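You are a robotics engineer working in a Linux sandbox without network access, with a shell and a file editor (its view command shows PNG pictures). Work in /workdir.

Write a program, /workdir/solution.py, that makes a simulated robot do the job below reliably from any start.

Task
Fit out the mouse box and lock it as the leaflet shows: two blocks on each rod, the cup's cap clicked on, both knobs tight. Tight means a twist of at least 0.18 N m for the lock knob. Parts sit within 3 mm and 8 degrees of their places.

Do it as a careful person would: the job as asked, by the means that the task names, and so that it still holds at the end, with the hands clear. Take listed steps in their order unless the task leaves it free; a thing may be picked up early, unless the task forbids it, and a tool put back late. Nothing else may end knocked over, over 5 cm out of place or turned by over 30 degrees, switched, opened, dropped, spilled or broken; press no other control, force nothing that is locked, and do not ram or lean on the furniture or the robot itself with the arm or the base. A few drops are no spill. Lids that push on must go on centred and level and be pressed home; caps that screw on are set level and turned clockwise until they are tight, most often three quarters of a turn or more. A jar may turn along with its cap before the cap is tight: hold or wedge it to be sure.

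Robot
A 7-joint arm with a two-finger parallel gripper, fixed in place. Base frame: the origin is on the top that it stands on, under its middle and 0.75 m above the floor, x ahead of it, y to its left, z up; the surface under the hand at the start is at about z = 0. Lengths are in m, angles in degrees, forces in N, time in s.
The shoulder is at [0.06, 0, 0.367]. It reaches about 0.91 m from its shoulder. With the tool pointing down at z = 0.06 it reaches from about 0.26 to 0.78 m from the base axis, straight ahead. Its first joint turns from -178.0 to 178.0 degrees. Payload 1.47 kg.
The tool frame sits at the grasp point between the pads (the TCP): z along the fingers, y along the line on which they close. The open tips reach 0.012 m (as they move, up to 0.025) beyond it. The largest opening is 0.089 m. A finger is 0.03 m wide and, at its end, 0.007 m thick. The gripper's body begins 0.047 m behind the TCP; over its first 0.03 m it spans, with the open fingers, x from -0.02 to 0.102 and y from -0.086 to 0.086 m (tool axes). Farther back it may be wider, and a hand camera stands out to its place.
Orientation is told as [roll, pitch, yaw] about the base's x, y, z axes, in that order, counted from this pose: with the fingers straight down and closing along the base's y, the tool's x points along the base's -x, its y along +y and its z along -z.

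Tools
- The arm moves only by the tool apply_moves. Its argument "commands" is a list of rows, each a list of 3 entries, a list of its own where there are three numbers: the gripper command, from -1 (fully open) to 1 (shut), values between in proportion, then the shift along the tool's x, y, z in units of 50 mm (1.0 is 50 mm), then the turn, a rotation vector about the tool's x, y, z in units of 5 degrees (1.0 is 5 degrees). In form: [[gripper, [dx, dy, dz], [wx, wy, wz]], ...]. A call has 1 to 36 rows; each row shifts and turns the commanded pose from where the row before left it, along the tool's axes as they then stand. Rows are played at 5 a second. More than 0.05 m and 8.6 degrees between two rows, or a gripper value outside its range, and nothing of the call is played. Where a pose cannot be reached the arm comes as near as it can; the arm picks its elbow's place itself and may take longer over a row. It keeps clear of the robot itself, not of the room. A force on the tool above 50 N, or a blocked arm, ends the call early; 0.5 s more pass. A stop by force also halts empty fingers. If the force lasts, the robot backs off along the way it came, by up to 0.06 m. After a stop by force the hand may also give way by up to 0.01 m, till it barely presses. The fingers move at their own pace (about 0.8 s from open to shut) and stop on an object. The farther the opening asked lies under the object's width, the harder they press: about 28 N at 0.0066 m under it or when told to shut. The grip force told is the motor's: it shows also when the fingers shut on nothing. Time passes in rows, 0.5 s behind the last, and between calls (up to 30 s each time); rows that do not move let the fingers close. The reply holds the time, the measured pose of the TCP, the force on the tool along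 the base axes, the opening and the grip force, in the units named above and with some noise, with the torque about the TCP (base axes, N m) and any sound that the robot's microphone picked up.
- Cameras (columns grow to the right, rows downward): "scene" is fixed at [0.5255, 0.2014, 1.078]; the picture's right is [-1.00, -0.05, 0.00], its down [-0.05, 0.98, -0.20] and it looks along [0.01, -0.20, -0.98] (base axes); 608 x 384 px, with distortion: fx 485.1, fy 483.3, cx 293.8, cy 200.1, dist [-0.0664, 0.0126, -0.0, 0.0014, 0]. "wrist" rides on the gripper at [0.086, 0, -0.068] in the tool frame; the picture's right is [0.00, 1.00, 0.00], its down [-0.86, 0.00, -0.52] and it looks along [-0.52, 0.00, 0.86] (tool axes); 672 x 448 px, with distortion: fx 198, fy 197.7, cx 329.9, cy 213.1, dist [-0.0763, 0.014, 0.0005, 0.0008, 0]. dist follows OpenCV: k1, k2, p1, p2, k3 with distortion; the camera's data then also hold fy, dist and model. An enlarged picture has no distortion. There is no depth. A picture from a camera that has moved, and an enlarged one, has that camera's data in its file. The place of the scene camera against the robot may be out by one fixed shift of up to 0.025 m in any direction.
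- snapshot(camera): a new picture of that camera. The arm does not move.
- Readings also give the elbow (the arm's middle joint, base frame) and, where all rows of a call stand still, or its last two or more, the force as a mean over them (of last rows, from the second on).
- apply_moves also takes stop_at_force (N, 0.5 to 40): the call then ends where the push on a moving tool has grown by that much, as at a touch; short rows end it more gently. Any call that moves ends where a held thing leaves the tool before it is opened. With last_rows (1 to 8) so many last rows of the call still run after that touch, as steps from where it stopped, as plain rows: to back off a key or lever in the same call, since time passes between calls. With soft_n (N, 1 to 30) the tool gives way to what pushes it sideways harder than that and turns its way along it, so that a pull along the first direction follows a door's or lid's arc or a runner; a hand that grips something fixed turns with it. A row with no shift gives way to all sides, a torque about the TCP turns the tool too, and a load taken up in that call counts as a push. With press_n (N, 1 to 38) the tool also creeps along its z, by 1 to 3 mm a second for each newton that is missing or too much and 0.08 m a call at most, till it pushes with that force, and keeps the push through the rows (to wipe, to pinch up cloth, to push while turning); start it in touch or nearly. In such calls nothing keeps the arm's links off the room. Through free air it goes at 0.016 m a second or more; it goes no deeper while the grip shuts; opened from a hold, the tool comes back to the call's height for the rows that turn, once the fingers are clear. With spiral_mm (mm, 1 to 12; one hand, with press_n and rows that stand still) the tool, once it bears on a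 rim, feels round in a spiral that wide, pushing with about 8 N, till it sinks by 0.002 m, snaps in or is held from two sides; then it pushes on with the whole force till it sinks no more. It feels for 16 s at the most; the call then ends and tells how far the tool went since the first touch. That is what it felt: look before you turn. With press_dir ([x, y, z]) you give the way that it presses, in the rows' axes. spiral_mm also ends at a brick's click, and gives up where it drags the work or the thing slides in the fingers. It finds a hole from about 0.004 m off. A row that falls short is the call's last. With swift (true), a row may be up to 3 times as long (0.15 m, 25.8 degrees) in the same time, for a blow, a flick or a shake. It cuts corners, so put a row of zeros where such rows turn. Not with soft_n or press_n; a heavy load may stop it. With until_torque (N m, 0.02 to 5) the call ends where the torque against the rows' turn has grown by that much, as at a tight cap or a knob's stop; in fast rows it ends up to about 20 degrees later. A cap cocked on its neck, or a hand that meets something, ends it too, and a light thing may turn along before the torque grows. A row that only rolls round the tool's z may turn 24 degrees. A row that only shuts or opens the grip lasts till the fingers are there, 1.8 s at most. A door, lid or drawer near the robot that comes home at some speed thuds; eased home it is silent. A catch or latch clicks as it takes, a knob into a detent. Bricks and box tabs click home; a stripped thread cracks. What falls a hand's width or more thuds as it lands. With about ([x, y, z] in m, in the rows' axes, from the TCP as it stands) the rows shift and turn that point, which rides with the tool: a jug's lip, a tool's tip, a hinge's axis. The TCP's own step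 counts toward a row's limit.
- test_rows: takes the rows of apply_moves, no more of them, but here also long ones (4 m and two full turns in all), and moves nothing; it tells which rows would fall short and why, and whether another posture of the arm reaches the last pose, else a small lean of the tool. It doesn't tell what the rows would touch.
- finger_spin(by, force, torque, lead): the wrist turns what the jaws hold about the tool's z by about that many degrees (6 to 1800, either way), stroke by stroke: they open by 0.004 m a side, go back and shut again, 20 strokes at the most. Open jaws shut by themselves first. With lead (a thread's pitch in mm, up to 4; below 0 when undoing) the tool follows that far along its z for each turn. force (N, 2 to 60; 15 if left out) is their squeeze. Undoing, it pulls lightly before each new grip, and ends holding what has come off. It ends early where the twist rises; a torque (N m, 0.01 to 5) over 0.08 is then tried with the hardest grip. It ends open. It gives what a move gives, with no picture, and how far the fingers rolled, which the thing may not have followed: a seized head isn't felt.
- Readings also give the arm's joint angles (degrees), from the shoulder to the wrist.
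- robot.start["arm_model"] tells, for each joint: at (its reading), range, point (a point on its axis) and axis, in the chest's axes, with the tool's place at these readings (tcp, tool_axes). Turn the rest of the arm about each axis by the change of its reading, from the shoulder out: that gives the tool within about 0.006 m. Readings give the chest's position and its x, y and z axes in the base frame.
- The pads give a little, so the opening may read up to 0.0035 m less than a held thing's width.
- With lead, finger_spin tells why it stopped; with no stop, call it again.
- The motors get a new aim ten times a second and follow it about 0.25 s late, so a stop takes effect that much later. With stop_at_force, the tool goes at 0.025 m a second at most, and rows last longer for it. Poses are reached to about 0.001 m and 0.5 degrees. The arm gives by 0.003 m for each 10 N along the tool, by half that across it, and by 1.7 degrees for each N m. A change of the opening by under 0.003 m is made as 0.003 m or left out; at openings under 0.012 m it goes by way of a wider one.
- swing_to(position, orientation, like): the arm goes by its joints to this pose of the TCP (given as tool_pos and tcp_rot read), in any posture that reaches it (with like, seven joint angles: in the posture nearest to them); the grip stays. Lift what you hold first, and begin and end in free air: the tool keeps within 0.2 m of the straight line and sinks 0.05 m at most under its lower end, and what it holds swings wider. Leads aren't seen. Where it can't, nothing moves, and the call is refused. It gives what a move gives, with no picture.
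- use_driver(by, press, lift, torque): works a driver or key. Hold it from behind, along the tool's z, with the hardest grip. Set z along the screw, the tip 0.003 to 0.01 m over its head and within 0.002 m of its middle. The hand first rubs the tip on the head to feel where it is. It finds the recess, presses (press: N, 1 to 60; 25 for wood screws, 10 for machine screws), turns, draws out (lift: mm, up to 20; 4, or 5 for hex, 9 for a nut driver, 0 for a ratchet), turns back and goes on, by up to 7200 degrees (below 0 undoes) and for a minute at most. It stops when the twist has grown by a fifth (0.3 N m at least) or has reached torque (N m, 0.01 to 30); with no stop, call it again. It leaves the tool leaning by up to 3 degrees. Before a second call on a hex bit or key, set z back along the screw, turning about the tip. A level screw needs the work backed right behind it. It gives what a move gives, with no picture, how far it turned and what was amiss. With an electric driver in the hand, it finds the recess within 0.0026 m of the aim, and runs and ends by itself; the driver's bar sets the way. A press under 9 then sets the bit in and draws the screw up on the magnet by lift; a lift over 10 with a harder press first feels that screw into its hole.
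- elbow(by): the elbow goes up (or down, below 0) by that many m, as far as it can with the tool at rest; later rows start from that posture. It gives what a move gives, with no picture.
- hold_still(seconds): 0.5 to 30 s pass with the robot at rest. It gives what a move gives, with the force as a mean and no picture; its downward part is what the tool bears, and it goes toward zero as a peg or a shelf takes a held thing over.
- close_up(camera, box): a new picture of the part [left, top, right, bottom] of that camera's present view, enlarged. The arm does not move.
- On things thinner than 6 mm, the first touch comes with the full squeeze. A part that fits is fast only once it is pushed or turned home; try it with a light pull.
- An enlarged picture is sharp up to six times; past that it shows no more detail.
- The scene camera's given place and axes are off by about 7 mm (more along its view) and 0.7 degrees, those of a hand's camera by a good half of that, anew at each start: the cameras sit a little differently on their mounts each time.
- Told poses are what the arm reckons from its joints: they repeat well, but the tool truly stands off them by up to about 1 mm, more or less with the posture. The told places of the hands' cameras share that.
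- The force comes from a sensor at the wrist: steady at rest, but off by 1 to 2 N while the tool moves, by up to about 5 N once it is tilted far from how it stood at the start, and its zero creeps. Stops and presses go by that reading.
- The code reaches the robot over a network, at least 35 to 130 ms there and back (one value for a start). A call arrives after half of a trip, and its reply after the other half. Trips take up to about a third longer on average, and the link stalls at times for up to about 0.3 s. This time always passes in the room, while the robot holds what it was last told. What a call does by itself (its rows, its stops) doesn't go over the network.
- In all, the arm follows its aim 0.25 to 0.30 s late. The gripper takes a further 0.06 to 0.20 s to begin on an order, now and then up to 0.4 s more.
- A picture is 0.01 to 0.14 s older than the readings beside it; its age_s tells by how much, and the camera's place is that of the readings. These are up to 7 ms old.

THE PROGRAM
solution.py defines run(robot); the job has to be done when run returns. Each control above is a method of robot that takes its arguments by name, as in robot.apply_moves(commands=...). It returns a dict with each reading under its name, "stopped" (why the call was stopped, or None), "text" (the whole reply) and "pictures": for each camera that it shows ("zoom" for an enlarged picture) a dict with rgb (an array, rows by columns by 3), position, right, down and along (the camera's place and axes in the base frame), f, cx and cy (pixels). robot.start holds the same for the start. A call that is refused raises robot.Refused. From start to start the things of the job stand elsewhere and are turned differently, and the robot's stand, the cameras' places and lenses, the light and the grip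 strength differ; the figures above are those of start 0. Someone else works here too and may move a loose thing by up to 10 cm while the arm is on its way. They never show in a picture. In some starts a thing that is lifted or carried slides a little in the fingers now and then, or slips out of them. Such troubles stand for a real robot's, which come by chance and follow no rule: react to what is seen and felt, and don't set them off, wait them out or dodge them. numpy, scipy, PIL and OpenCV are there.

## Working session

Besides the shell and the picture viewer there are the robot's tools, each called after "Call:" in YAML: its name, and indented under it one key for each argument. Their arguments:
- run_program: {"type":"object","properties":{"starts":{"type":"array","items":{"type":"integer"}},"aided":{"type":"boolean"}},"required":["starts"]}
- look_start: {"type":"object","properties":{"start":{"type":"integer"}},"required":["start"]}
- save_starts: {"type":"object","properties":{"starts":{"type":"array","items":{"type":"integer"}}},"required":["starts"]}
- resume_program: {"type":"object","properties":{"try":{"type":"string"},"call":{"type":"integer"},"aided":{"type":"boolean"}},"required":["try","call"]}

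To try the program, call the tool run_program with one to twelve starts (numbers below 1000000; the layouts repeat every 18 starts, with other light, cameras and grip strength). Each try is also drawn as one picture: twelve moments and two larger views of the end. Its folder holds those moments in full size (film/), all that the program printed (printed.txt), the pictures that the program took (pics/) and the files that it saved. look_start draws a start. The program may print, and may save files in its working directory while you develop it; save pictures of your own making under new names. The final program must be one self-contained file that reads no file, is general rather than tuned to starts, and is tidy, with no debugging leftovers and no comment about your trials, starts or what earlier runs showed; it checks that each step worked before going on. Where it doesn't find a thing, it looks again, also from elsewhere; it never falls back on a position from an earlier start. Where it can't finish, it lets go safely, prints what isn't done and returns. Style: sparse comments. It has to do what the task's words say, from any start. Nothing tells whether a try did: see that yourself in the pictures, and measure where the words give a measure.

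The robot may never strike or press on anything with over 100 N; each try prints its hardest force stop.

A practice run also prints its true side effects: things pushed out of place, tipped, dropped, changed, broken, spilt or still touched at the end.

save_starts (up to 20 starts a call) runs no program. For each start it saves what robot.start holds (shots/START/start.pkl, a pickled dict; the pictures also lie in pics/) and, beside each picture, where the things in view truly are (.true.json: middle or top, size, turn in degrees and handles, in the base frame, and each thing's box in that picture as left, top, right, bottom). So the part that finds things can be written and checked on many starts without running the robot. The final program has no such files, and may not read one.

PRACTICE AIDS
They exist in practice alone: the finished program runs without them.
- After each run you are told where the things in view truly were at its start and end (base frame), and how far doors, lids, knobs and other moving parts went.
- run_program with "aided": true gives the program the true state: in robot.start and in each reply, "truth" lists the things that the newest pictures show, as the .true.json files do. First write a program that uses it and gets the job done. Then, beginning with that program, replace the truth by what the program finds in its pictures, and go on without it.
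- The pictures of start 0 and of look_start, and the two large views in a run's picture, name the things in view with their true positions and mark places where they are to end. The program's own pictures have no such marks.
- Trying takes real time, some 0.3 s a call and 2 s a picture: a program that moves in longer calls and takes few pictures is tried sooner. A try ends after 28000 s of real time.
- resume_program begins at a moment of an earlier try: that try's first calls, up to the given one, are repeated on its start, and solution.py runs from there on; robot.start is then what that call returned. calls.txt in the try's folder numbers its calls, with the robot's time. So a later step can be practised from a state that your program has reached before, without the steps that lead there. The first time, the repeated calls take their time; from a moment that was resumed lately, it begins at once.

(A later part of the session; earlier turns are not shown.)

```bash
            seen &= ~hand_hides(apply(to_tool, points), apply(to_tool, self.eye), self.gap)
        return seen if relief is None else seen & ~relief.hides(points, self.eye)
''','''    def behind_hand(self, points):
        to_tool = inverse(self.tool)
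        return hand_hides(apply(to_tool, points), apply(to_tool, self.eye), self.gap)

    def sees(self, points, relief):
        pixels = self.project(points)
        inside = ((pixels > 4) & (pixels < np.array(self.rgb.shape[1::-1]) - 5)).all(-1)
        return inside & ~self.behind_hand(points) & ~relief.hides(points, self.eye)

    def cover(self, bodies):
        """The pixels that some bodies take up."""
        mask = np.zeros(self.rgb.shape[:2], np.float32)
        for body in bodies:
            border = cv2.convexHull(self.project(body.hull).clip(-1e4, 1e4).astype(np.int32))
            cv2.fillConvexPoly(mask, border, 1)
            cv2.polylines(mask, [border], True, 1, 2 + int(2 * MM * self.scale(body.at)))
        return mask

    @functools.cached_property
    def clear(self):
        """The pixels that the hand leaves free."""
        height, width = self.rgb.shape[:2]
        pixels = grid(np.linspace(0, height, 56), np.linspace(0, width, 84))[:, ::-1]
        free = ~self.behind_hand(self.eye + self.rays(pixels)).reshape(56, 84)
        free = cv2.resize(cv2.erode(free.astype(np.float32), None), (width, height))
        return np.pad(free[2:-2, 2:-2], 2)
''')
s=s.replace('''        if colour == 'brown':
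            rg, gb = rg - np.median(rg), gb - np.median(gb)
            return (rg > 0.1) & (gb > 0.1) & (rg + gb > 0.32) & (gb < 2.2 * rg + 0.1) & (rg < gb + 0.3)
''','')
a=s.index('def blobs'); b=s.index('def outline'); s=s[:a]+s[b:]
s=s.replace("    vertices = apply(body.pose, body.kind.hull)\n","    vertices = body.hull\n")
s=s.replace('''    seen = view.sees(points, relief)
''','''    seen = view.sees(points, relief)
    if view.held not in (None, body) and len(points):
        seen &= sample(view.cover([view.held]), view.project(points)) < 0.5
''')
s=s.replace('''    if body.kind.colour:
        strength[rim] = slope(body.kind.colour)[rim]
    floor = np.where(rim & bool(body.kind.colour), 0.03, 0.008)
''','''    tinted = rim & bool(body.kind.colour) & (body.kind is not LID)
    if tinted.any():
        strength[tinted] = slope(body.kind.colour)[tinted]
    floor = np.where(tinted, 0.03, 0.008)
''')
s=s.replace("np.cross(b - a, unit(a - view.eye))","np.cross(b - a, unit(a - view.eye))")
open(p,'w').write(s)
E
cat > dev/src/35_search.py <<'E'

# ---------------------------------------------------------------- searching for parts

class Search:
    """Scores many poses of one kind of part against some views, leaving out the parts already known."""

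    def __init__(self, kind, views, relief, known):
        self.kind, self.views, self.relief = kind, views, relief
        self.free = [view.clear * (1 - view.cover([body for body in known if body.kind is kind])) for view in views]
        self.masks = [free * cv2.GaussianBlur(view.mask(kind.colour).astype(np.float32), (0, 0), 1.5)
                      for view, free in zip(views, self.free) if kind.colour]
        self.random = np.random.default_rng(0)

    def score(self, R, at, blur):
        kind, total = self.kind, np.zeros(len(at))
        sketch, weights = kind.sketch[:, :6].astype(np.float32), kind.sketch[:, 6] / (kind.sketch[:, 6] > 0).sum()
        for i, view in enumerate(self.views):
            grain = view.grain(blur * view.scale(np.median(at, 0))) * self.free[i][..., None]
            for part in np.array_split(np.arange(len(at)), len(at) // 8000 + 1):
                centres, frames = apply(inverse(view.pose), at[part]), view.pose[:3, :3].T @ R[part]
                if kind.round:
                    axes = frames[..., 2] * -np.sign(dot(frames[..., 2], centres))[:, None]
                    near = unit(across(-centres, axes))
                    frames = np.stack([np.cross(near, axes), near, axes], -1)
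                centres, frames = centres.astype(np.float32)[..., None], frames.astype(np.float32)

                def pixels(points):
                    v = frames @ points.T.astype(np.float32) + centres
                    return (v[:, :2] / np.maximum(v[:, 2:], MM) * view.f).transpose(0, 2, 1) + view.centre.astype(np.float32)

                edge = pixels(sketch[:, :3])
                x, y = (pixels(sketch[:, :3] + MM * sketch[:, 3:]) - edge).transpose(2, 0, 1)
                seen = sample(grain, edge)
                agreement = (seen[..., 0] * (y * y - x * x) - seen[..., 1] * 2 * x * y) / (x * x + y * y + 0.02)
                total[part] += np.where(weights > 0, agreement, agreement.clip(0)) @ weights
                if kind.colour:
                    total[part] += 0.6 * sample(self.masks[i], pixels(kind.core)).mean(1)
        return total / len(self.views)

    def colour_share(self, body):
        """How much of the body's core that is in sight has its colour."""
        if not self.kind.colour:
            return 1.0
        core = apply(body.pose, self.kind.core)
        shares = np.concatenate([sample(mask, view.project(core))[view.sees(core, self.relief)]
                                 for view, mask in zip(self.views, self.masks)])
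        return shares.mean() if len(shares) else 0.0

    def spots(self, centre, radius, step):
        """Points near a centre where the part may lie; for a coloured part, only near its colour."""
        points = disc(*centre[:2], 0, radius, step)
        points = points[(points[:, 1] > BOARD[2] - 0.015) & (self.relief.under(points) < 0.095)]
        points[:, 2] = self.relief.under(points) + self.kind.size.min() / 2
        if self.kind.colour and len(points):
            view, reach = self.views[0], 0.05 if self.kind is LID else 0.012
            blobs = cv2.morphologyEx((self.masks[0] > 0.5).astype(np.uint8), cv2.MORPH_OPEN, None)
            distance = cv2.distanceTransform(1 - blobs, cv2.DIST_L2, 3)
            points = points[sample(distance, view.project(points)) < reach * view.scale(centre)]
        return points

    def rest(self, R, at):
        """Lets poses down onto the relief."""
        cloud = self.kind.cloud
        probes = np.vstack([cloud[::len(cloud) // 24], self.kind.hull[::len(self.kind.hull) // 12 + 1]]) * [0.9, 0.9, 1]
        for part in np.array_split(np.arange(len(at)), len(at) // 8000 + 1):
            at[part, 2] += self.relief.shortfall(probes @ R[part].transpose(0, 2, 1) + at[part, None])
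        return R, at

    def standing(self, centre, radius):
        headings = [0] if self.kind.round else range(0, 180 if self.kind.either_way_up else 360, 6)
        spots = self.spots(centre, radius, (2 if self.kind.round else 8 if self.kind is LID else 3) * MM)
        R, at = np.tile(turn(np.outer(headings, UP)), (len(spots), 1, 1)), np.repeat(spots, len(headings), 0)
        level = np.where(self.relief.under(at) > 0.025, self.relief.under(at), BOARD_TOP * (self.relief.under(at, 8) > 0))
        return R, np.c_[at[:, :2], level + self.kind.size[2] / 2]

    def fallen(self, centre, radius, seats):
        """Poses of all sorts: lying, leaning, and stuck askew in a seat."""
        random, spots = self.random, self.spots(centre, radius, MM)
        count = min(len(spots) * (6 if self.kind is ROD else 30), 200000)
        likely = {ROD: [90], LID: [0], BAFFLE: [90]}.get(self.kind, [0, 90, 90, 180])
        tilts = np.where(random.random(count) < 0.5, random.choice(likely, count), random.uniform(0, 60 if self.kind is LID else 180, count))
        spins = np.where(random.random(count) < 0.6, random.choice([0, 0, 90], count), random.uniform(0, 360, count))
        R = Rotation.from_euler('zxz', np.c_[spins, tilts, random.uniform(0, 360, count)], degrees=True).as_matrix()
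        poses = [self.rest(R, spots[random.integers(max(len(spots), 1), size=count)])] if count else []
        for seat in seats:
            R = turn(random.normal(0, (12, 12, 3), (8000, 3)) * random.random((8000, 1)) * 2) @ seat.pose[:3, :3]
            foot = seat.at + (random.uniform(0, seat.entry, (8000, 1)) - self.kind.size[2] / 2) * UP
            poses.append((R, foot + R[..., 2] * self.kind.size[2] / 2 + random.normal(0, 2 * MM, (8000, 3))))
        return [np.concatenate(column) for column in zip(*poses)] if poses else (R, spots)

    def best(self, R, at, upright, count):
        """Refines the likeliest poses that lie apart; returns their matches and bodies, the best first."""
        if not len(at):
            return []
        coarse = (1.2 if self.kind.round else 3) * MM
        scores, found = self.score(R, at, coarse), []
        lever, free = self.kind.size.max() / 2, np.array([1, 1, 0] if upright else [1, 1, 1])
        for _ in range(count):
            i = scores.argmax()
            if scores[i] < (0.3 if self.kind.colour else 0.06):
                break
            body = Body(self.kind, rigid(R[i], at[i]))
            scores[(np.linalg.norm(at - at[i], axis=1) < 0.012) & (upright | (abs(R[..., 2] @ R[i, :, 2]) > 0.9))] = -1
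            for size in coarse * np.array([2, 2, 1.5, 1, 1, 0.6]):
                noise = self.random.normal(0, size, (2, 250, 3)) * self.random.random((1, 250, 1)) * (np.arange(250) > 0)[:, None]
                turns = turn(np.degrees(noise[0] / lever) * (UP if upright else 1.5)) @ body.pose[:3, :3]
                places = body.at + noise[1] * free
                j = self.score(turns, places, size / 2).argmax()
                body.pose = rigid(turns[j], places[j])
            shift, tilt = ((2, 2, 0.2), (0.2, 0.2, 2)) if upright else (2, 4)
            found.append((fit(body, self.views, self.relief, shift, tilt, (2, 1, 0.6)) * min(1, self.colour_share(body) / 0.7), body))
        return sorted(found, key=lambda pair: -pair[0])

E
cat > dev/src/40_arm.py <<'E'

# ---------------------------------------------------------------- the arm

class Arm:
    """The robot's controls in the bench frame. Every move starts from the measured pose."""

    def __init__(self, robot):
        self.robot, self.reading = robot, robot.start
        self.base, self.mount = np.eye(4), np.eye(4)
        self.opening = FULL_GAP
        self.lens = robot.start['pictures']['wrist']
        self.camera = inverse(self.tool) @ View(self.lens, self.base).pose
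        model = robot.start['arm_model']
        _, shoulder, _, elbow, _, wrist, _ = np.array(model['point'])
        z, hand = np.array(model['axis'][6]), model['tcp'] - wrist
        self.shoulder = shoulder + robot.start['chest position']
        self.upper_arm, self.forearm = np.linalg.norm([elbow - shoulder, wrist - elbow], axis=1)
        self.hand_length, self.hand_offset = abs(hand @ z), np.linalg.norm(across(hand, z))

    @property
    def tool(self):
        R = Rotation.from_euler('xyz', self.reading['tcp_rot'], degrees=True).as_matrix() @ TOOL_DOWN
        return self.base @ rigid(R, self.reading['tool_pos'])

    @property
    def gap(self):
        return self.reading['finger_gap']

    def posture(self, at, z):
        """With the elbow up: the tool's x where the last joint is at zero, the wrist's reach, and the elbow."""
        shoulder, flange = apply(self.base, self.shoulder), at - self.hand_length * z
        outward = unit(across(unit((flange - shoulder) * [1, 1, 0]), z))
        for _ in range(3):
            span_ = flange - self.hand_offset * outward - shoulder
            reach, direction = np.linalg.norm(span_, axis=-1, keepdims=True), unit(span_)
            along = (self.upper_arm ** 2 - self.forearm ** 2 + reach ** 2) / (2 * reach)
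            elbow = shoulder + along * direction + unit(across(UP, direction)) * np.sqrt((self.upper_arm ** 2 - along ** 2).clip(0))
            side, hinge = unit(np.cross(UP, direction)), np.cross(unit(flange - self.hand_offset * outward - elbow), z)
            hinge = hinge * np.sign(dot(hinge, side) + 0.1)[..., None] + 0.1 * side
            outward = unit(np.cross(z, hinge))
        return outward, reach[..., 0], elbow

    def roll(self, at, R):
        """The last joint's angle and the wrist's reach."""
        outward, reach, _ = self.posture(at, R[..., 2])
        return np.degrees(np.arctan2(-dot(outward, R[..., 1]), dot(outward, R[..., 0]))), reach

    def strain(self, at, R):
        """How awkward poses are for the arm; infinite where they are out of its range."""
        (roll, reach), now = self.roll(at, R), self.reading['joint angles'][6]
        slack = self.upper_arm + self.forearm - reach
        cost = ((0.21 - reach).clip(0) / 0.04) ** 2 + ((0.06 - slack).clip(0) / 0.025) ** 2
        cost += ((abs(roll) - 130).clip(0) / 25) ** 2 + abs(roll - now) / 1500
        return np.where((reach > 0.14) & (slack > 0.008) & (abs(roll) < 165), cost, np.inf)

    def route(self, start, goal, relief, points, clearance, floor, step):
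        """Poses from start to goal that keep some points of the tool above the relief and the last joint in range."""
        pivot = apply(self.base, self.shoulder) * [1, 1, 0]
        ends = np.array([start, goal])
        at, z = ends[:, :3, 3] - pivot, ends[:, :3, 2]
        rolls = self.roll(ends[:, :3, 3], ends[:, :3, :3])[0]
        bearings = np.unwrap(np.arctan2(at[:, 1], at[:, 0]))
        count = int(max(apart(*at) / 0.008, abs(rolls[1] - rolls[0]) / 4, angle(*z) / 3)) + 2
        t = np.linspace(0, 1, count)[:, None]

        def between(a, b):
            return a + (b - a) * t

        bearing = between(*bearings)
        at = pivot + np.c_[between(*apart(at, 0)) * np.c_[np.cos(bearing), np.sin(bearing)], between(*at[:, 2])]
        z, roll = unit(between(*z)), np.radians(between(*rolls))
        outward = self.posture(at, z)[0]
        x = outward * np.cos(roll) + np.cross(z, outward) * np.sin(roll)
        R = np.stack([x, np.cross(z, x), z], -1)
        swept = points @ R.transpose(0, 2, 1) + at[:, None]
        heights = at[:, 2] + np.maximum(relief.shortfall(swept, 10) + clearance, floor - swept[..., 2].min(1)).clip(0)
        heights = np.minimum(np.maximum.accumulate(heights), np.maximum.accumulate(heights[::-1])[::-1])
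        at[:, 2] = (heights - 0.012 * abs(np.arange(count) - np.arange(count)[:, None])).max(1)
        corners = [start, *map(rigid, R, at), goal]
        fine = [pose for a, b in zip(corners, corners[1:]) for pose in line(a, b, step / 4, 2)]
        poses = [start]
        for pose, following in zip(fine, fine[1:]):
            jump = inverse(poses[-1]) @ following
            if np.linalg.norm(jump[:3, 3]) > step or np.linalg.norm(turn_vector(jump[:3, :3])) > 8:
                poses.append(pose)
        return poses[1:] + [goal]

    def rows(self, poses, start):
        command = float(np.clip(1 - 2 * self.opening / FULL_GAP, -1, 1))
        steps = [inverse(a) @ b for a, b in zip([start, *poses], poses)]
        return [[command, (step[:3, 3] / 0.05).tolist(), (turn_vector(step[:3, :3]) / 5).tolist()] for step in steps]

    def reaches(self, poses):
        poses = [poses[i] for i in np.unique(np.linspace(0, len(poses) - 1, 36).astype(int))]
        try:
            return 'would fall short' not in self.robot.test_rows(commands=self.rows(poses, self.tool))
        except self.robot.Refused:
            return False

    def follow(self, poses, **options):
        """Plays the poses; returns why the arm stopped, if it did."""
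        rows = self.rows(poses, self.tool)
        for i in range(0, len(rows), 36):
            self.reading = self.robot.apply_moves(commands=rows[i:i + 36], **options)
            if self.reading['stopped']:
                return self.reading['stopped']
        return None

    def shift(self, by, step=0.02, **options):
        return self.follow(line(self.tool, moved(self.tool, by), step), **options)

    def settle(self, goal, step=0.02):
        """Goes straight to a pose nearby and trims the error that is left."""
        for _ in range(3):
            stopped = self.follow(line(self.tool, goal, step))
            error = inverse(goal) @ self.tool
            if stopped or (np.linalg.norm(error[:3, 3]) < 0.35 * MM and np.linalg.norm(turn_vector(error[:3, :3])) < 0.25):
                return stopped
        return None

    def grip(self, opening):
        self.opening = opening
        self.follow([self.tool])

    def raise_elbow(self):
        tool = self.tool
        sag = self.posture(tool[:3, 3], tool[:3, 2])[2][2] - apply(self.base, self.reading['elbow'])[2]
        if sag > 0.03:
            self.reading = self.robot.elbow(by=float(sag))

    def look(self, point=None, half=None, held=None):
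        """A view from the hand: all of it, or enlarged to reach so far from a point."""
        height, width = self.lens['rgb'].shape[:2]
        box = np.array([0, 0, width, height])
        if point is not None:
            v = apply(inverse(self.tool @ self.camera @ self.mount), point)
            depth = max(v[2], 0.03)
            slope = (v[:2] / depth).clip(-1.6, 1.6)
            bend = np.polyval([self.lens['dist'][1], self.lens['dist'][0], 1], slope @ slope)
            size = np.clip(half * self.lens['f'] / depth * np.sqrt(1 + slope @ slope), height / 12, height / 2) * np.array([width / height, 1])
            centre = np.clip(slope * bend * self.lens['f'] + [self.lens['cx'], self.lens['cy']], size, box[2:] - size)
            box = np.r_[centre - size, centre + size]
        picture = self.robot.close_up(camera='wrist', box=[int(round(edge)) for edge in box])['pictures']['zoom']
        return View(picture, self.base, self.mount, self.tool, self.gap, held)

E
cat > dev/src/50_plan.py <<'E'

# ---------------------------------------------------------------- choosing a grip

@dataclass(eq=False)
class Grip:
    """hand is the tool's pose in the part's frame; way numbers its orientation."""
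    hand: np.ndarray
    width: float
    cost: float
    way: int


@dataclass
class Stand:
    """The hand at a part: what it costs, the tool's pose and the fingers' opening."""
    cost: float
    tool: np.ndarray = None
    opening: float = None


def pad_inset(x, back):
    """How far inside a pad's edge a point lies, by its distance from the middle and behind the tip."""
    side, tip = 0.015 - abs(x), np.minimum(back, 0.036 - back)
    corner = 0.004 - np.hypot((0.004 - side).clip(0), (0.004 - back).clip(0))
    return np.where((side < 0.004) & (back < 0.004), corner, np.minimum(side, tip))


@functools.cache
def grips_of(kind):
    """All fair grips on a kind of part, and their orientations."""
    grips, ways = [], []
    for pinch in kind.pinches:
        half, low, high = pinch.patch
        large = min(2 * half, high - low) > 0.015
        patch = grid(span(-half, half, (3 if half > 0.01 else 1) * MM), [0], span(low, high, (3 if large else 1) * MM))
        tip = tip_reach(pinch.width)
        for pitch in pinch.pitches:
            R = turn(pitch * EY) @ TOOL_DOWN
            x, _, z = (patch @ R).T
            first, step = np.ceil((x.max() + 0.012) / 0.002), 4 if half > 0.02 else 1
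            offsets = grid(0.002 * step * np.arange(-(first // step), first // step + 1) + round(x.mean(), 3),
                           z.min() + np.arange(2, min(np.ptp(z) / MM + 12, 36), 2 if large else 1) * MM)
            sideways, back = x - offsets[:, :1], offsets[:, 1:] - z
            inset = pad_inset(sideways, back)
            on = inset > 0.3 * MM
            length = np.hypot(*(np.where(on, v, -1).max(1) - np.where(on, v, 1).min(1) for v in (sideways, back)))
            middle = (sideways * on).sum(1) / np.maximum(on.sum(1), 1)
            costs = (0.4 * abs(back.max(1) - pinch.bite) / pinch.bite + 3 * (1 - length / 0.007).clip(0)
                     + 3 * (1 - inset.max(1) / 0.005).clip(0) + 30 * abs(middle) + 30 * abs(offsets[:, 0]))
            places = np.c_[offsets[:, 0], np.zeros(len(offsets)), offsets[:, 1] - tip] @ R.T
            lowest = places[:, 2] + tip * R[2, 2] - 0.015 * abs(R[2, 0])
            fair = (on.sum(1) > 2) & (inset.max(1) > 1.2 * MM) & (lowest > pinch.lowest)
            grips += [Grip(rigid(pinch.frame) @ rigid(R, at), pinch.width, cost, len(ways)) for at, cost in zip(places[fair], costs[fair])]
            ways.append(pinch.frame @ R)
    return grips, np.array(ways)


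@functools.cache
def swept_points(width, opening):
    """The open hand with the closed fingertips: a few points at the tips, and all."""
    closed = hand_points(width)
    tips = closed[closed[:, 2] > tip_reach(width) - 0.005]
    return tips[::3], np.vstack([tips, hand_points(opening)])


def way_out(tool):
    """The steepest direction in which a part passes between the open fingers."""
    return unit(across(UP, tool[..., :3, 1]))


def crowding(tools, points, relief):
    """How tight it is for the hand at each pose; infinite where it does not fit."""
    swept = points @ tools[:, :3, :3].transpose(0, 2, 1) + tools[:, None, :3, 3]
    if abs(tools[:, 2, 1]).max() > 0.1:
        swept = np.hstack([swept, swept[:, ::3] + 0.02 * way_out(tools)[:, None]])
    room = -relief.shortfall(swept, 1)
    cost = np.where(room > 0.3 * MM, 0.6 * (1 - room / (2.5 * MM)).clip(0), np.inf)
    fits = np.isfinite(cost)
    for margin, penalty in ((2, 1.0), (4, 0.6), (7, 0.2)):
        cost[fits] += penalty * (relief.shortfall(swept[fits], margin) > -0.3 * MM)
    return cost


class Approach:
    """The hand's ways of standing at one pose of a part."""

    def __init__(self, arm, kind, pose, relief, ways, any_heading=False):
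        headings = turn(np.outer(range(0, 360, 15 if any_heading else 360), UP))
        turns = (headings[:, None] @ pose[:3, :3] @ kind.symmetries).reshape(-1, 3, 3)
        self.poses, self.relief = np.array([rigid(R, pose[:3, 3]) for R in turns]), relief
        R = turns @ ways[:, None]
        lean, skew = angle(R[..., 2], -UP), abs(90 - angle(R[..., 1], UP))
        costs = (lean / 32) ** 2 + (skew / 15) ** 2 + arm.strain(pose[:3, 3] - 0.015 * R[..., 2], R)
        self.costs = np.where((lean < 68) & (skew < 50), costs, np.inf)
        self.least = self.costs.min(1)
        self.known = {}

    def stand(self, grip):
        if grip not in self.known:
            self.known[grip] = self.find_stand(grip)
        return self.known[grip]

    def find_stand(self, grip):
        costs, best = self.costs[grip.way], Stand(np.inf)
        order = np.argsort(costs)[:min(48, np.isfinite(costs).sum())]
        tools, costs = self.poses[order] @ grip.hand, costs[order]
        for slack, penalty in ((0.012, 0), (0.0055, 1)):
            opening = float(np.clip(grip.width + slack, 0.0125, FULL_GAP))
            tips, points = swept_points(grip.width, opening)
            left = np.flatnonzero(costs + penalty < best.cost)
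            for sample_ in (tips, points[::9]):
                left = left[np.isfinite(crowding(tools[left], sample_, self.relief))] if len(left) else left
            for group in np.array_split(left, len(left) // 6 + 1):
                if len(group) and costs[group[0]] + penalty < best.cost:
                    total = costs[group] + penalty + crowding(tools[group], points, self.relief)
                    if total.min() < best.cost:
                        best = Stand(total.min(), tools[group[total.argmin()]], opening)
        return best

    def rule_out(self, tool, ways):
        """Drops the orientations near one that the arm cannot take."""
        R = self.poses[:, :3, :3] @ ways[:, None]
        self.costs[(R * tool[:3, :3]).sum((-1, -2)) > 1 + 2 * np.cos(np.radians(16))] = np.inf
        self.least, self.known = self.costs.min(1), {}


def best_grip(grips, start, goal, limit):
    """The cheapest grip under a limit that suits both ends of a carry: its cost, and the grip or None."""
    bounds = np.array([grip.cost + start.least[grip.way] + goal.least[grip.way] for grip in grips])
    best = None
    for i in np.argsort(bounds):
        if bounds[i] > limit - 0.05:
            break
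        cost = grips[i].cost + start.stand(grips[i]).cost
        if cost + goal.least[grips[i].way] < limit and cost + goal.stand(grips[i]).cost < limit:
            limit, best = cost + goal.stand(grips[i]).cost, grips[i]
    return limit, best

E
dev/build.sh; cat > dev/t_plan.py <<'E'
from lay2 import *
import time
np.set_printoptions(precision=2,suppress=True,linewidth=170)
K={'baffle':BAFFLE,'bait rod':ROD,'bait block':BLOCK,'lure cup':CUP,'vented cap':CAP,'lock knob':KNOB,'box lid':LID}
class R: pass
def world(s):
    r=R(); r.start=pickle.load(open('shots/%d/start.pkl'%s,'rb')); arm=Arm(r); arm.base=inverse(truebox(s)); parts=[]
    for t in truth(s):
        if t['name'] in K:
            k=K[t['name']]; c=np.array(t['centre']); c[2]=.005+k.size[2]/2
            parts.append(Body(k,arm.base@rigid(turn((t['yaw']+180)*UP),c)))
    return arm,parts
def desc(arm,st,b):
    T=st.tool; y=np.degrees(np.arctan2(-T[0,1],T[1,1]))%360; ro,re=arm.roll(T[:3,3],T[:3,:3])
    return 'c%.1f yaw%3.0f lean%2.0f J7 %4.0f reach %.2f op %2.0f'%(st.cost,y,angle(T[:3,2],-UP),ro,re,st.opening*1e3)
if __name__=='__main__':
  for k in K.values(): t=time.time(); g,w=grips_of(k); print(k.name,len(g),len(w),round(time.time()-t,1))
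  print(len(hand_points(.03)))
  for s in (0,13,12):
    arm,parts=world(s); T=arm.tool; print('J7',arm.roll(T[:3,3],T[:3,:3]),arm.reading['joint angles'][6],apply(inverse(arm.base),arm.posture(T[:3,3],T[:3,2])[2]),arm.reading['elbow'])
    bare=Relief.bare(arm.base).plus([BOX.cloud]); todo=list(parts)
    for seat in leaflet():
        b=[p for p in todo if p.kind is seat.kind]
        if not b: continue
        b=b[0]; todo.remove(b); t=time.time(); rel=bare.plus([p.cloud for p in parts if p is not b]); g,w=grips_of(b.kind)
        A,B=Approach(arm,b.kind,b.pose,rel,w),Approach(arm,b.kind,seat.pose,rel,w); c,gr=best_grip(g,A,B,14)
        if gr: print('%-6s %.1f'%(b.kind.name,c),'w%2.0f'%(gr.width*1e3),(inverse(gr.hand)[:3,3]*1e3).round(),'|',desc(arm,A.stand(gr),b),'|',desc(arm,B.stand(gr),b),'%.1fs'%(time.time()-t))
        else: print(b.kind.name,'none',time.time()-t)
        b.pose=seat.pose
E
python dev/t_plan.py
```

```text
baffle 18563 45 0.2
rod 12139 21 0.1
block 6790 21 0.0
cup 17738 38 0.1
cap 9214 38 0.1
knob 10326 38 0.1
lid 11864 84 0.3
3360
J7 (np.float64(142.24242244543143), array(0.42)) 145.0 [ 0.07 -0.01  0.66] [0.061, -0.0199, 0.664]
baffle 0.2 w 4 [ 0.  0. 31.] | c0.1 yaw180 lean 0 J7    2 reach 0.49 op 16 | c0.1 yaw180 lean 0 J7  -12 reach 0.51 op 16 0.0s
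baffle 0.2 w 4 [ 0.  0. 31.] | c0.1 yaw180 lean 0 J7    2 reach 0.37 op 16 | c0.1 yaw180 lean 0 J7  -16 reach 0.38 op 16 0.0s
rod    0.0 w 6 [ 0.  0. 31.] | c0.0 yaw 20 lean 0 J7  127 reach 0.31 op 18 | c0.0 yaw 40 lean 0 J7  124 reach 0.52 op 18 0.0s
rod    0.0 w 6 [ 0.  0. 31.] | c0.0 yaw 10 lean 0 J7  132 reach 0.27 op 18 | c0.0 yaw 30 lean 0 J7  129 reach 0.40 op 18 0.0s
block  0.0 w28 [ 0.  0. 20.] | c0.0 yaw 55 lean 0 J7  114 reach 0.27 op 40 | c0.0 yaw 60 lean 0 J7  104 reach 0.52 op 40 0.0s
block  0.0 w28 [ 0.  0. 20.] | c0.0 yaw 55 lean 0 J7  123 reach 0.58 op 40 | c0.0 yaw 60 lean 0 J7   99 reach 0.40 op 40 0.0s
block  0.0 w28 [ 0.  0. 20.] | c0.0 yaw 56 lean 0 J7  128 reach 0.30 op 40 | c0.0 yaw 60 lean 0 J7  104 reach 0.52 op 40 0.0s
block  0.0 w28 [ 0.  0. 20.] | c0.0 yaw 28 lean 0 J7  125 reach 0.22 op 40 | c0.0 yaw 60 lean 0 J7   99 reach 0.40 op 40 0.0s
cup    0.1 w34 [ 0.  0. 23.] | c0.0 yaw 59 lean 0 J7  128 reach 0.45 op 46 | c0.0 yaw 80 lean 0 J7   81 reach 0.46 op 46 0.0s
cap    2.0 w40 [ 0.  0. 20.] | c1.1 yaw 40 lean 0 J7  127 reach 0.17 op 52 | c0.8 yaw 90 lean 0 J7   71 reach 0.46 op 52 0.5s
lid    3.3 w70 [-8.  0. 29.] | c2.0 yaw170 lean30 J7   12 reach 0.61 op 82 | c1.1 yaw270 lean30 J7 -130 reach 0.50 op 82 0.0s
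knob   0.3 w28 [ 0.  0. 22.] | c0.1 yaw 12 lean10 J7   30 reach 0.17 op 40 | c0.1 yaw 30 lean10 J7  131 reach 0.53 op 40 0.0s
knob   0.3 w28 [-0.  0. 22.] | c0.1 yaw 69 lean10 J7  173 reach 0.14 op 40 | c0.1 yaw 50 lean10 J7  124 reach 0.35 op 40 0.0s
J7 (np.float64(-139.40894222812463), array(0.43)) -138.1 [0.13 0.06 0.65] [0.1309, 0.0521, 0.6509]
baffle 0.2 w 4 [ 0.  0. 31.] | c0.1 yaw180 lean 0 J7    6 reach 0.47 op 16 | c0.1 yaw180 lean 0 J7   -9 reach 0.47 op 16 0.0s
baffle 0.2 w 4 [ 0.  0. 31.] | c0.1 yaw180 lean 0 J7    8 reach 0.34 op 16 | c0.1 yaw180 lean 0 J7  -11 reach 0.34 op 16 0.0s
rod    0.0 w 6 [ 0.  0. 31.] | c0.0 yaw280 lean 0 J7 -130 reach 0.26 op 18 | c0.0 yaw290 lean 0 J7 -123 reach 0.48 op 18 0.0s
rod    0.0 w 6 [ 0.  0. 31.] | c0.0 yaw270 lean 0 J7 -126 reach 0.22 op 18 | c0.0 yaw290 lean 0 J7 -127 reach 0.35 op 18 0.0s
block  0.0 w28 [ 0.  0. 20.] | c0.0 yaw293 lean 0 J7 -133 reach 0.22 op 40 | c0.0 yaw290 lean 0 J7 -123 reach 0.48 op 40 0.0s
block  0.1 w28 [ 0.  0. 20.] | c0.1 yaw226 lean 0 J7  -25 reach 0.23 op 40 | c0.0 yaw290 lean 0 J7 -127 reach 0.35 op 40 0.0s
block  0.0 w28 [ 0.  0. 20.] | c0.0 yaw299 lean 0 J7 -128 reach 0.23 op 40 | c0.0 yaw290 lean 0 J7 -123 reach 0.48 op 40 0.0s
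block  0.0 w28 [ 0.  0. 20.] | c0.0 yaw318 lean 0 J7 -124 reach 0.36 op 40 | c0.0 yaw290 lean 0 J7 -127 reach 0.35 op 40 0.0s
cup    0.0 w34 [ 0.  0. 23.] | c0.0 yaw296 lean 0 J7 -115 reach 0.22 op 46 | c0.0 yaw280 lean 0 J7 -115 reach 0.42 op 46 0.0s
cap    2.3 w40 [10.  0. 20.] | c0.7 yaw170 lean10 J7    7 reach 0.19 op 52 | c0.9 yaw270 lean10 J7  -91 reach 0.41 op 52 0.4s
lid    1.1 w70 [-3.  0. 29.] | c0.6 yaw180 lean15 J7   -6 reach 0.60 op 82 | c0.4 yaw 90 lean15 J7   99 reach 0.40 op 82 0.0s
knob   0.3 w28 [-0.  0. 22.] | c0.1 yaw222 lean10 J7  -83 reach 0.22 op 40 | c0.1 yaw290 lean10 J7 -126 reach 0.55 op 40 0.0s
knob   1.4 w28 [ 1.  0. 23.] | c0.9 yaw163 lean20 J7    0 reach 0.18 op 40 | c0.4 yaw340 lean20 J7 -137 reach 0.21 op 40 0.2s
J7 (np.float64(-177.2537253448372), array(0.44)) -149.6 [0.11 0.   0.66] [0.136, -0.152, 0.6108]
baffle 0.2 w 4 [ 0.  0. 31.] | c0.1 yaw180 lean 0 J7    6 reach 0.47 op 16 | c0.1 yaw180 lean 0 J7   -9 reach 0.47 op 16 0.0s
baffle 0.2 w 4 [ 0.  0. 31.] | c0.1 yaw180 lean 0 J7    8 reach 0.34 op 16 | c0.1 yaw180 lean 0 J7  -11 reach 0.34 op 16 0.0s
rod    0.0 w 6 [ 0.  0. 31.] | c0.0 yaw280 lean 0 J7 -130 reach 0.26 op 18 | c0.0 yaw290 lean 0 J7 -123 reach 0.48 op 18 0.0s
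rod    0.0 w 6 [ 0.  0. 31.] | c0.0 yaw270 lean 0 J7 -126 reach 0.22 op 18 | c0.0 yaw290 lean 0 J7 -127 reach 0.35 op 18 0.0s
block  0.0 w28 [ 0.  0. 20.] | c0.0 yaw321 lean 0 J7 -130 reach 0.41 op 40 | c0.0 yaw290 lean 0 J7 -123 reach 0.48 op 40 0.0s
block  0.1 w28 [ 0.  0. 22.] | c0.0 yaw272 lean 0 J7  -90 reach 0.29 op 40 | c0.0 yaw290 lean 0 J7 -127 reach 0.35 op 40 0.0s
block  0.2 w28 [ 0.  0. 20.] | c0.1 yaw274 lean 0 J7  -94 reach 0.19 op 40 | c0.0 yaw290 lean 0 J7 -123 reach 0.48 op 40 0.0s
block  0.1 w28 [ 0.  0. 20.] | c0.1 yaw228 lean 0 J7  -68 reach 0.26 op 40 | c0.0 yaw290 lean 0 J7 -127 reach 0.35 op 40 0.0s
cup    0.0 w34 [ 0.  0. 23.] | c0.0 yaw325 lean 0 J7 -127 reach 0.25 op 46 | c0.0 yaw280 lean 0 J7 -115 reach 0.42 op 46 0.0s
cap    2.2 w40 [-10.   0.  20.] | c0.6 yaw233 lean10 J7  179 reach 0.14 op 52 | c0.9 yaw270 lean10 J7 -117 reach 0.43 op 52 0.3s
lid    1.1 w70 [-3.  0. 29.] | c0.6 yaw180 lean15 J7   -6 reach 0.60 op 82 | c0.4 yaw 90 lean15 J7   99 reach 0.40 op 82 0.0s
knob   0.2 w28 [ 0.  0. 22.] | c0.2 yaw280 lean 0 J7 -132 reach 0.19 op 40 | c0.0 yaw300 lean 0 J7 -129 reach 0.52 op 40 0.0s
knob   0.3 w28 [ 0.  0. 22.] | c0.1 yaw279 lean10 J7  -29 reach 0.17 op 40 | c0.1 yaw310 lean10 J7 -131 reach 0.25 op 40 0.0s
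```

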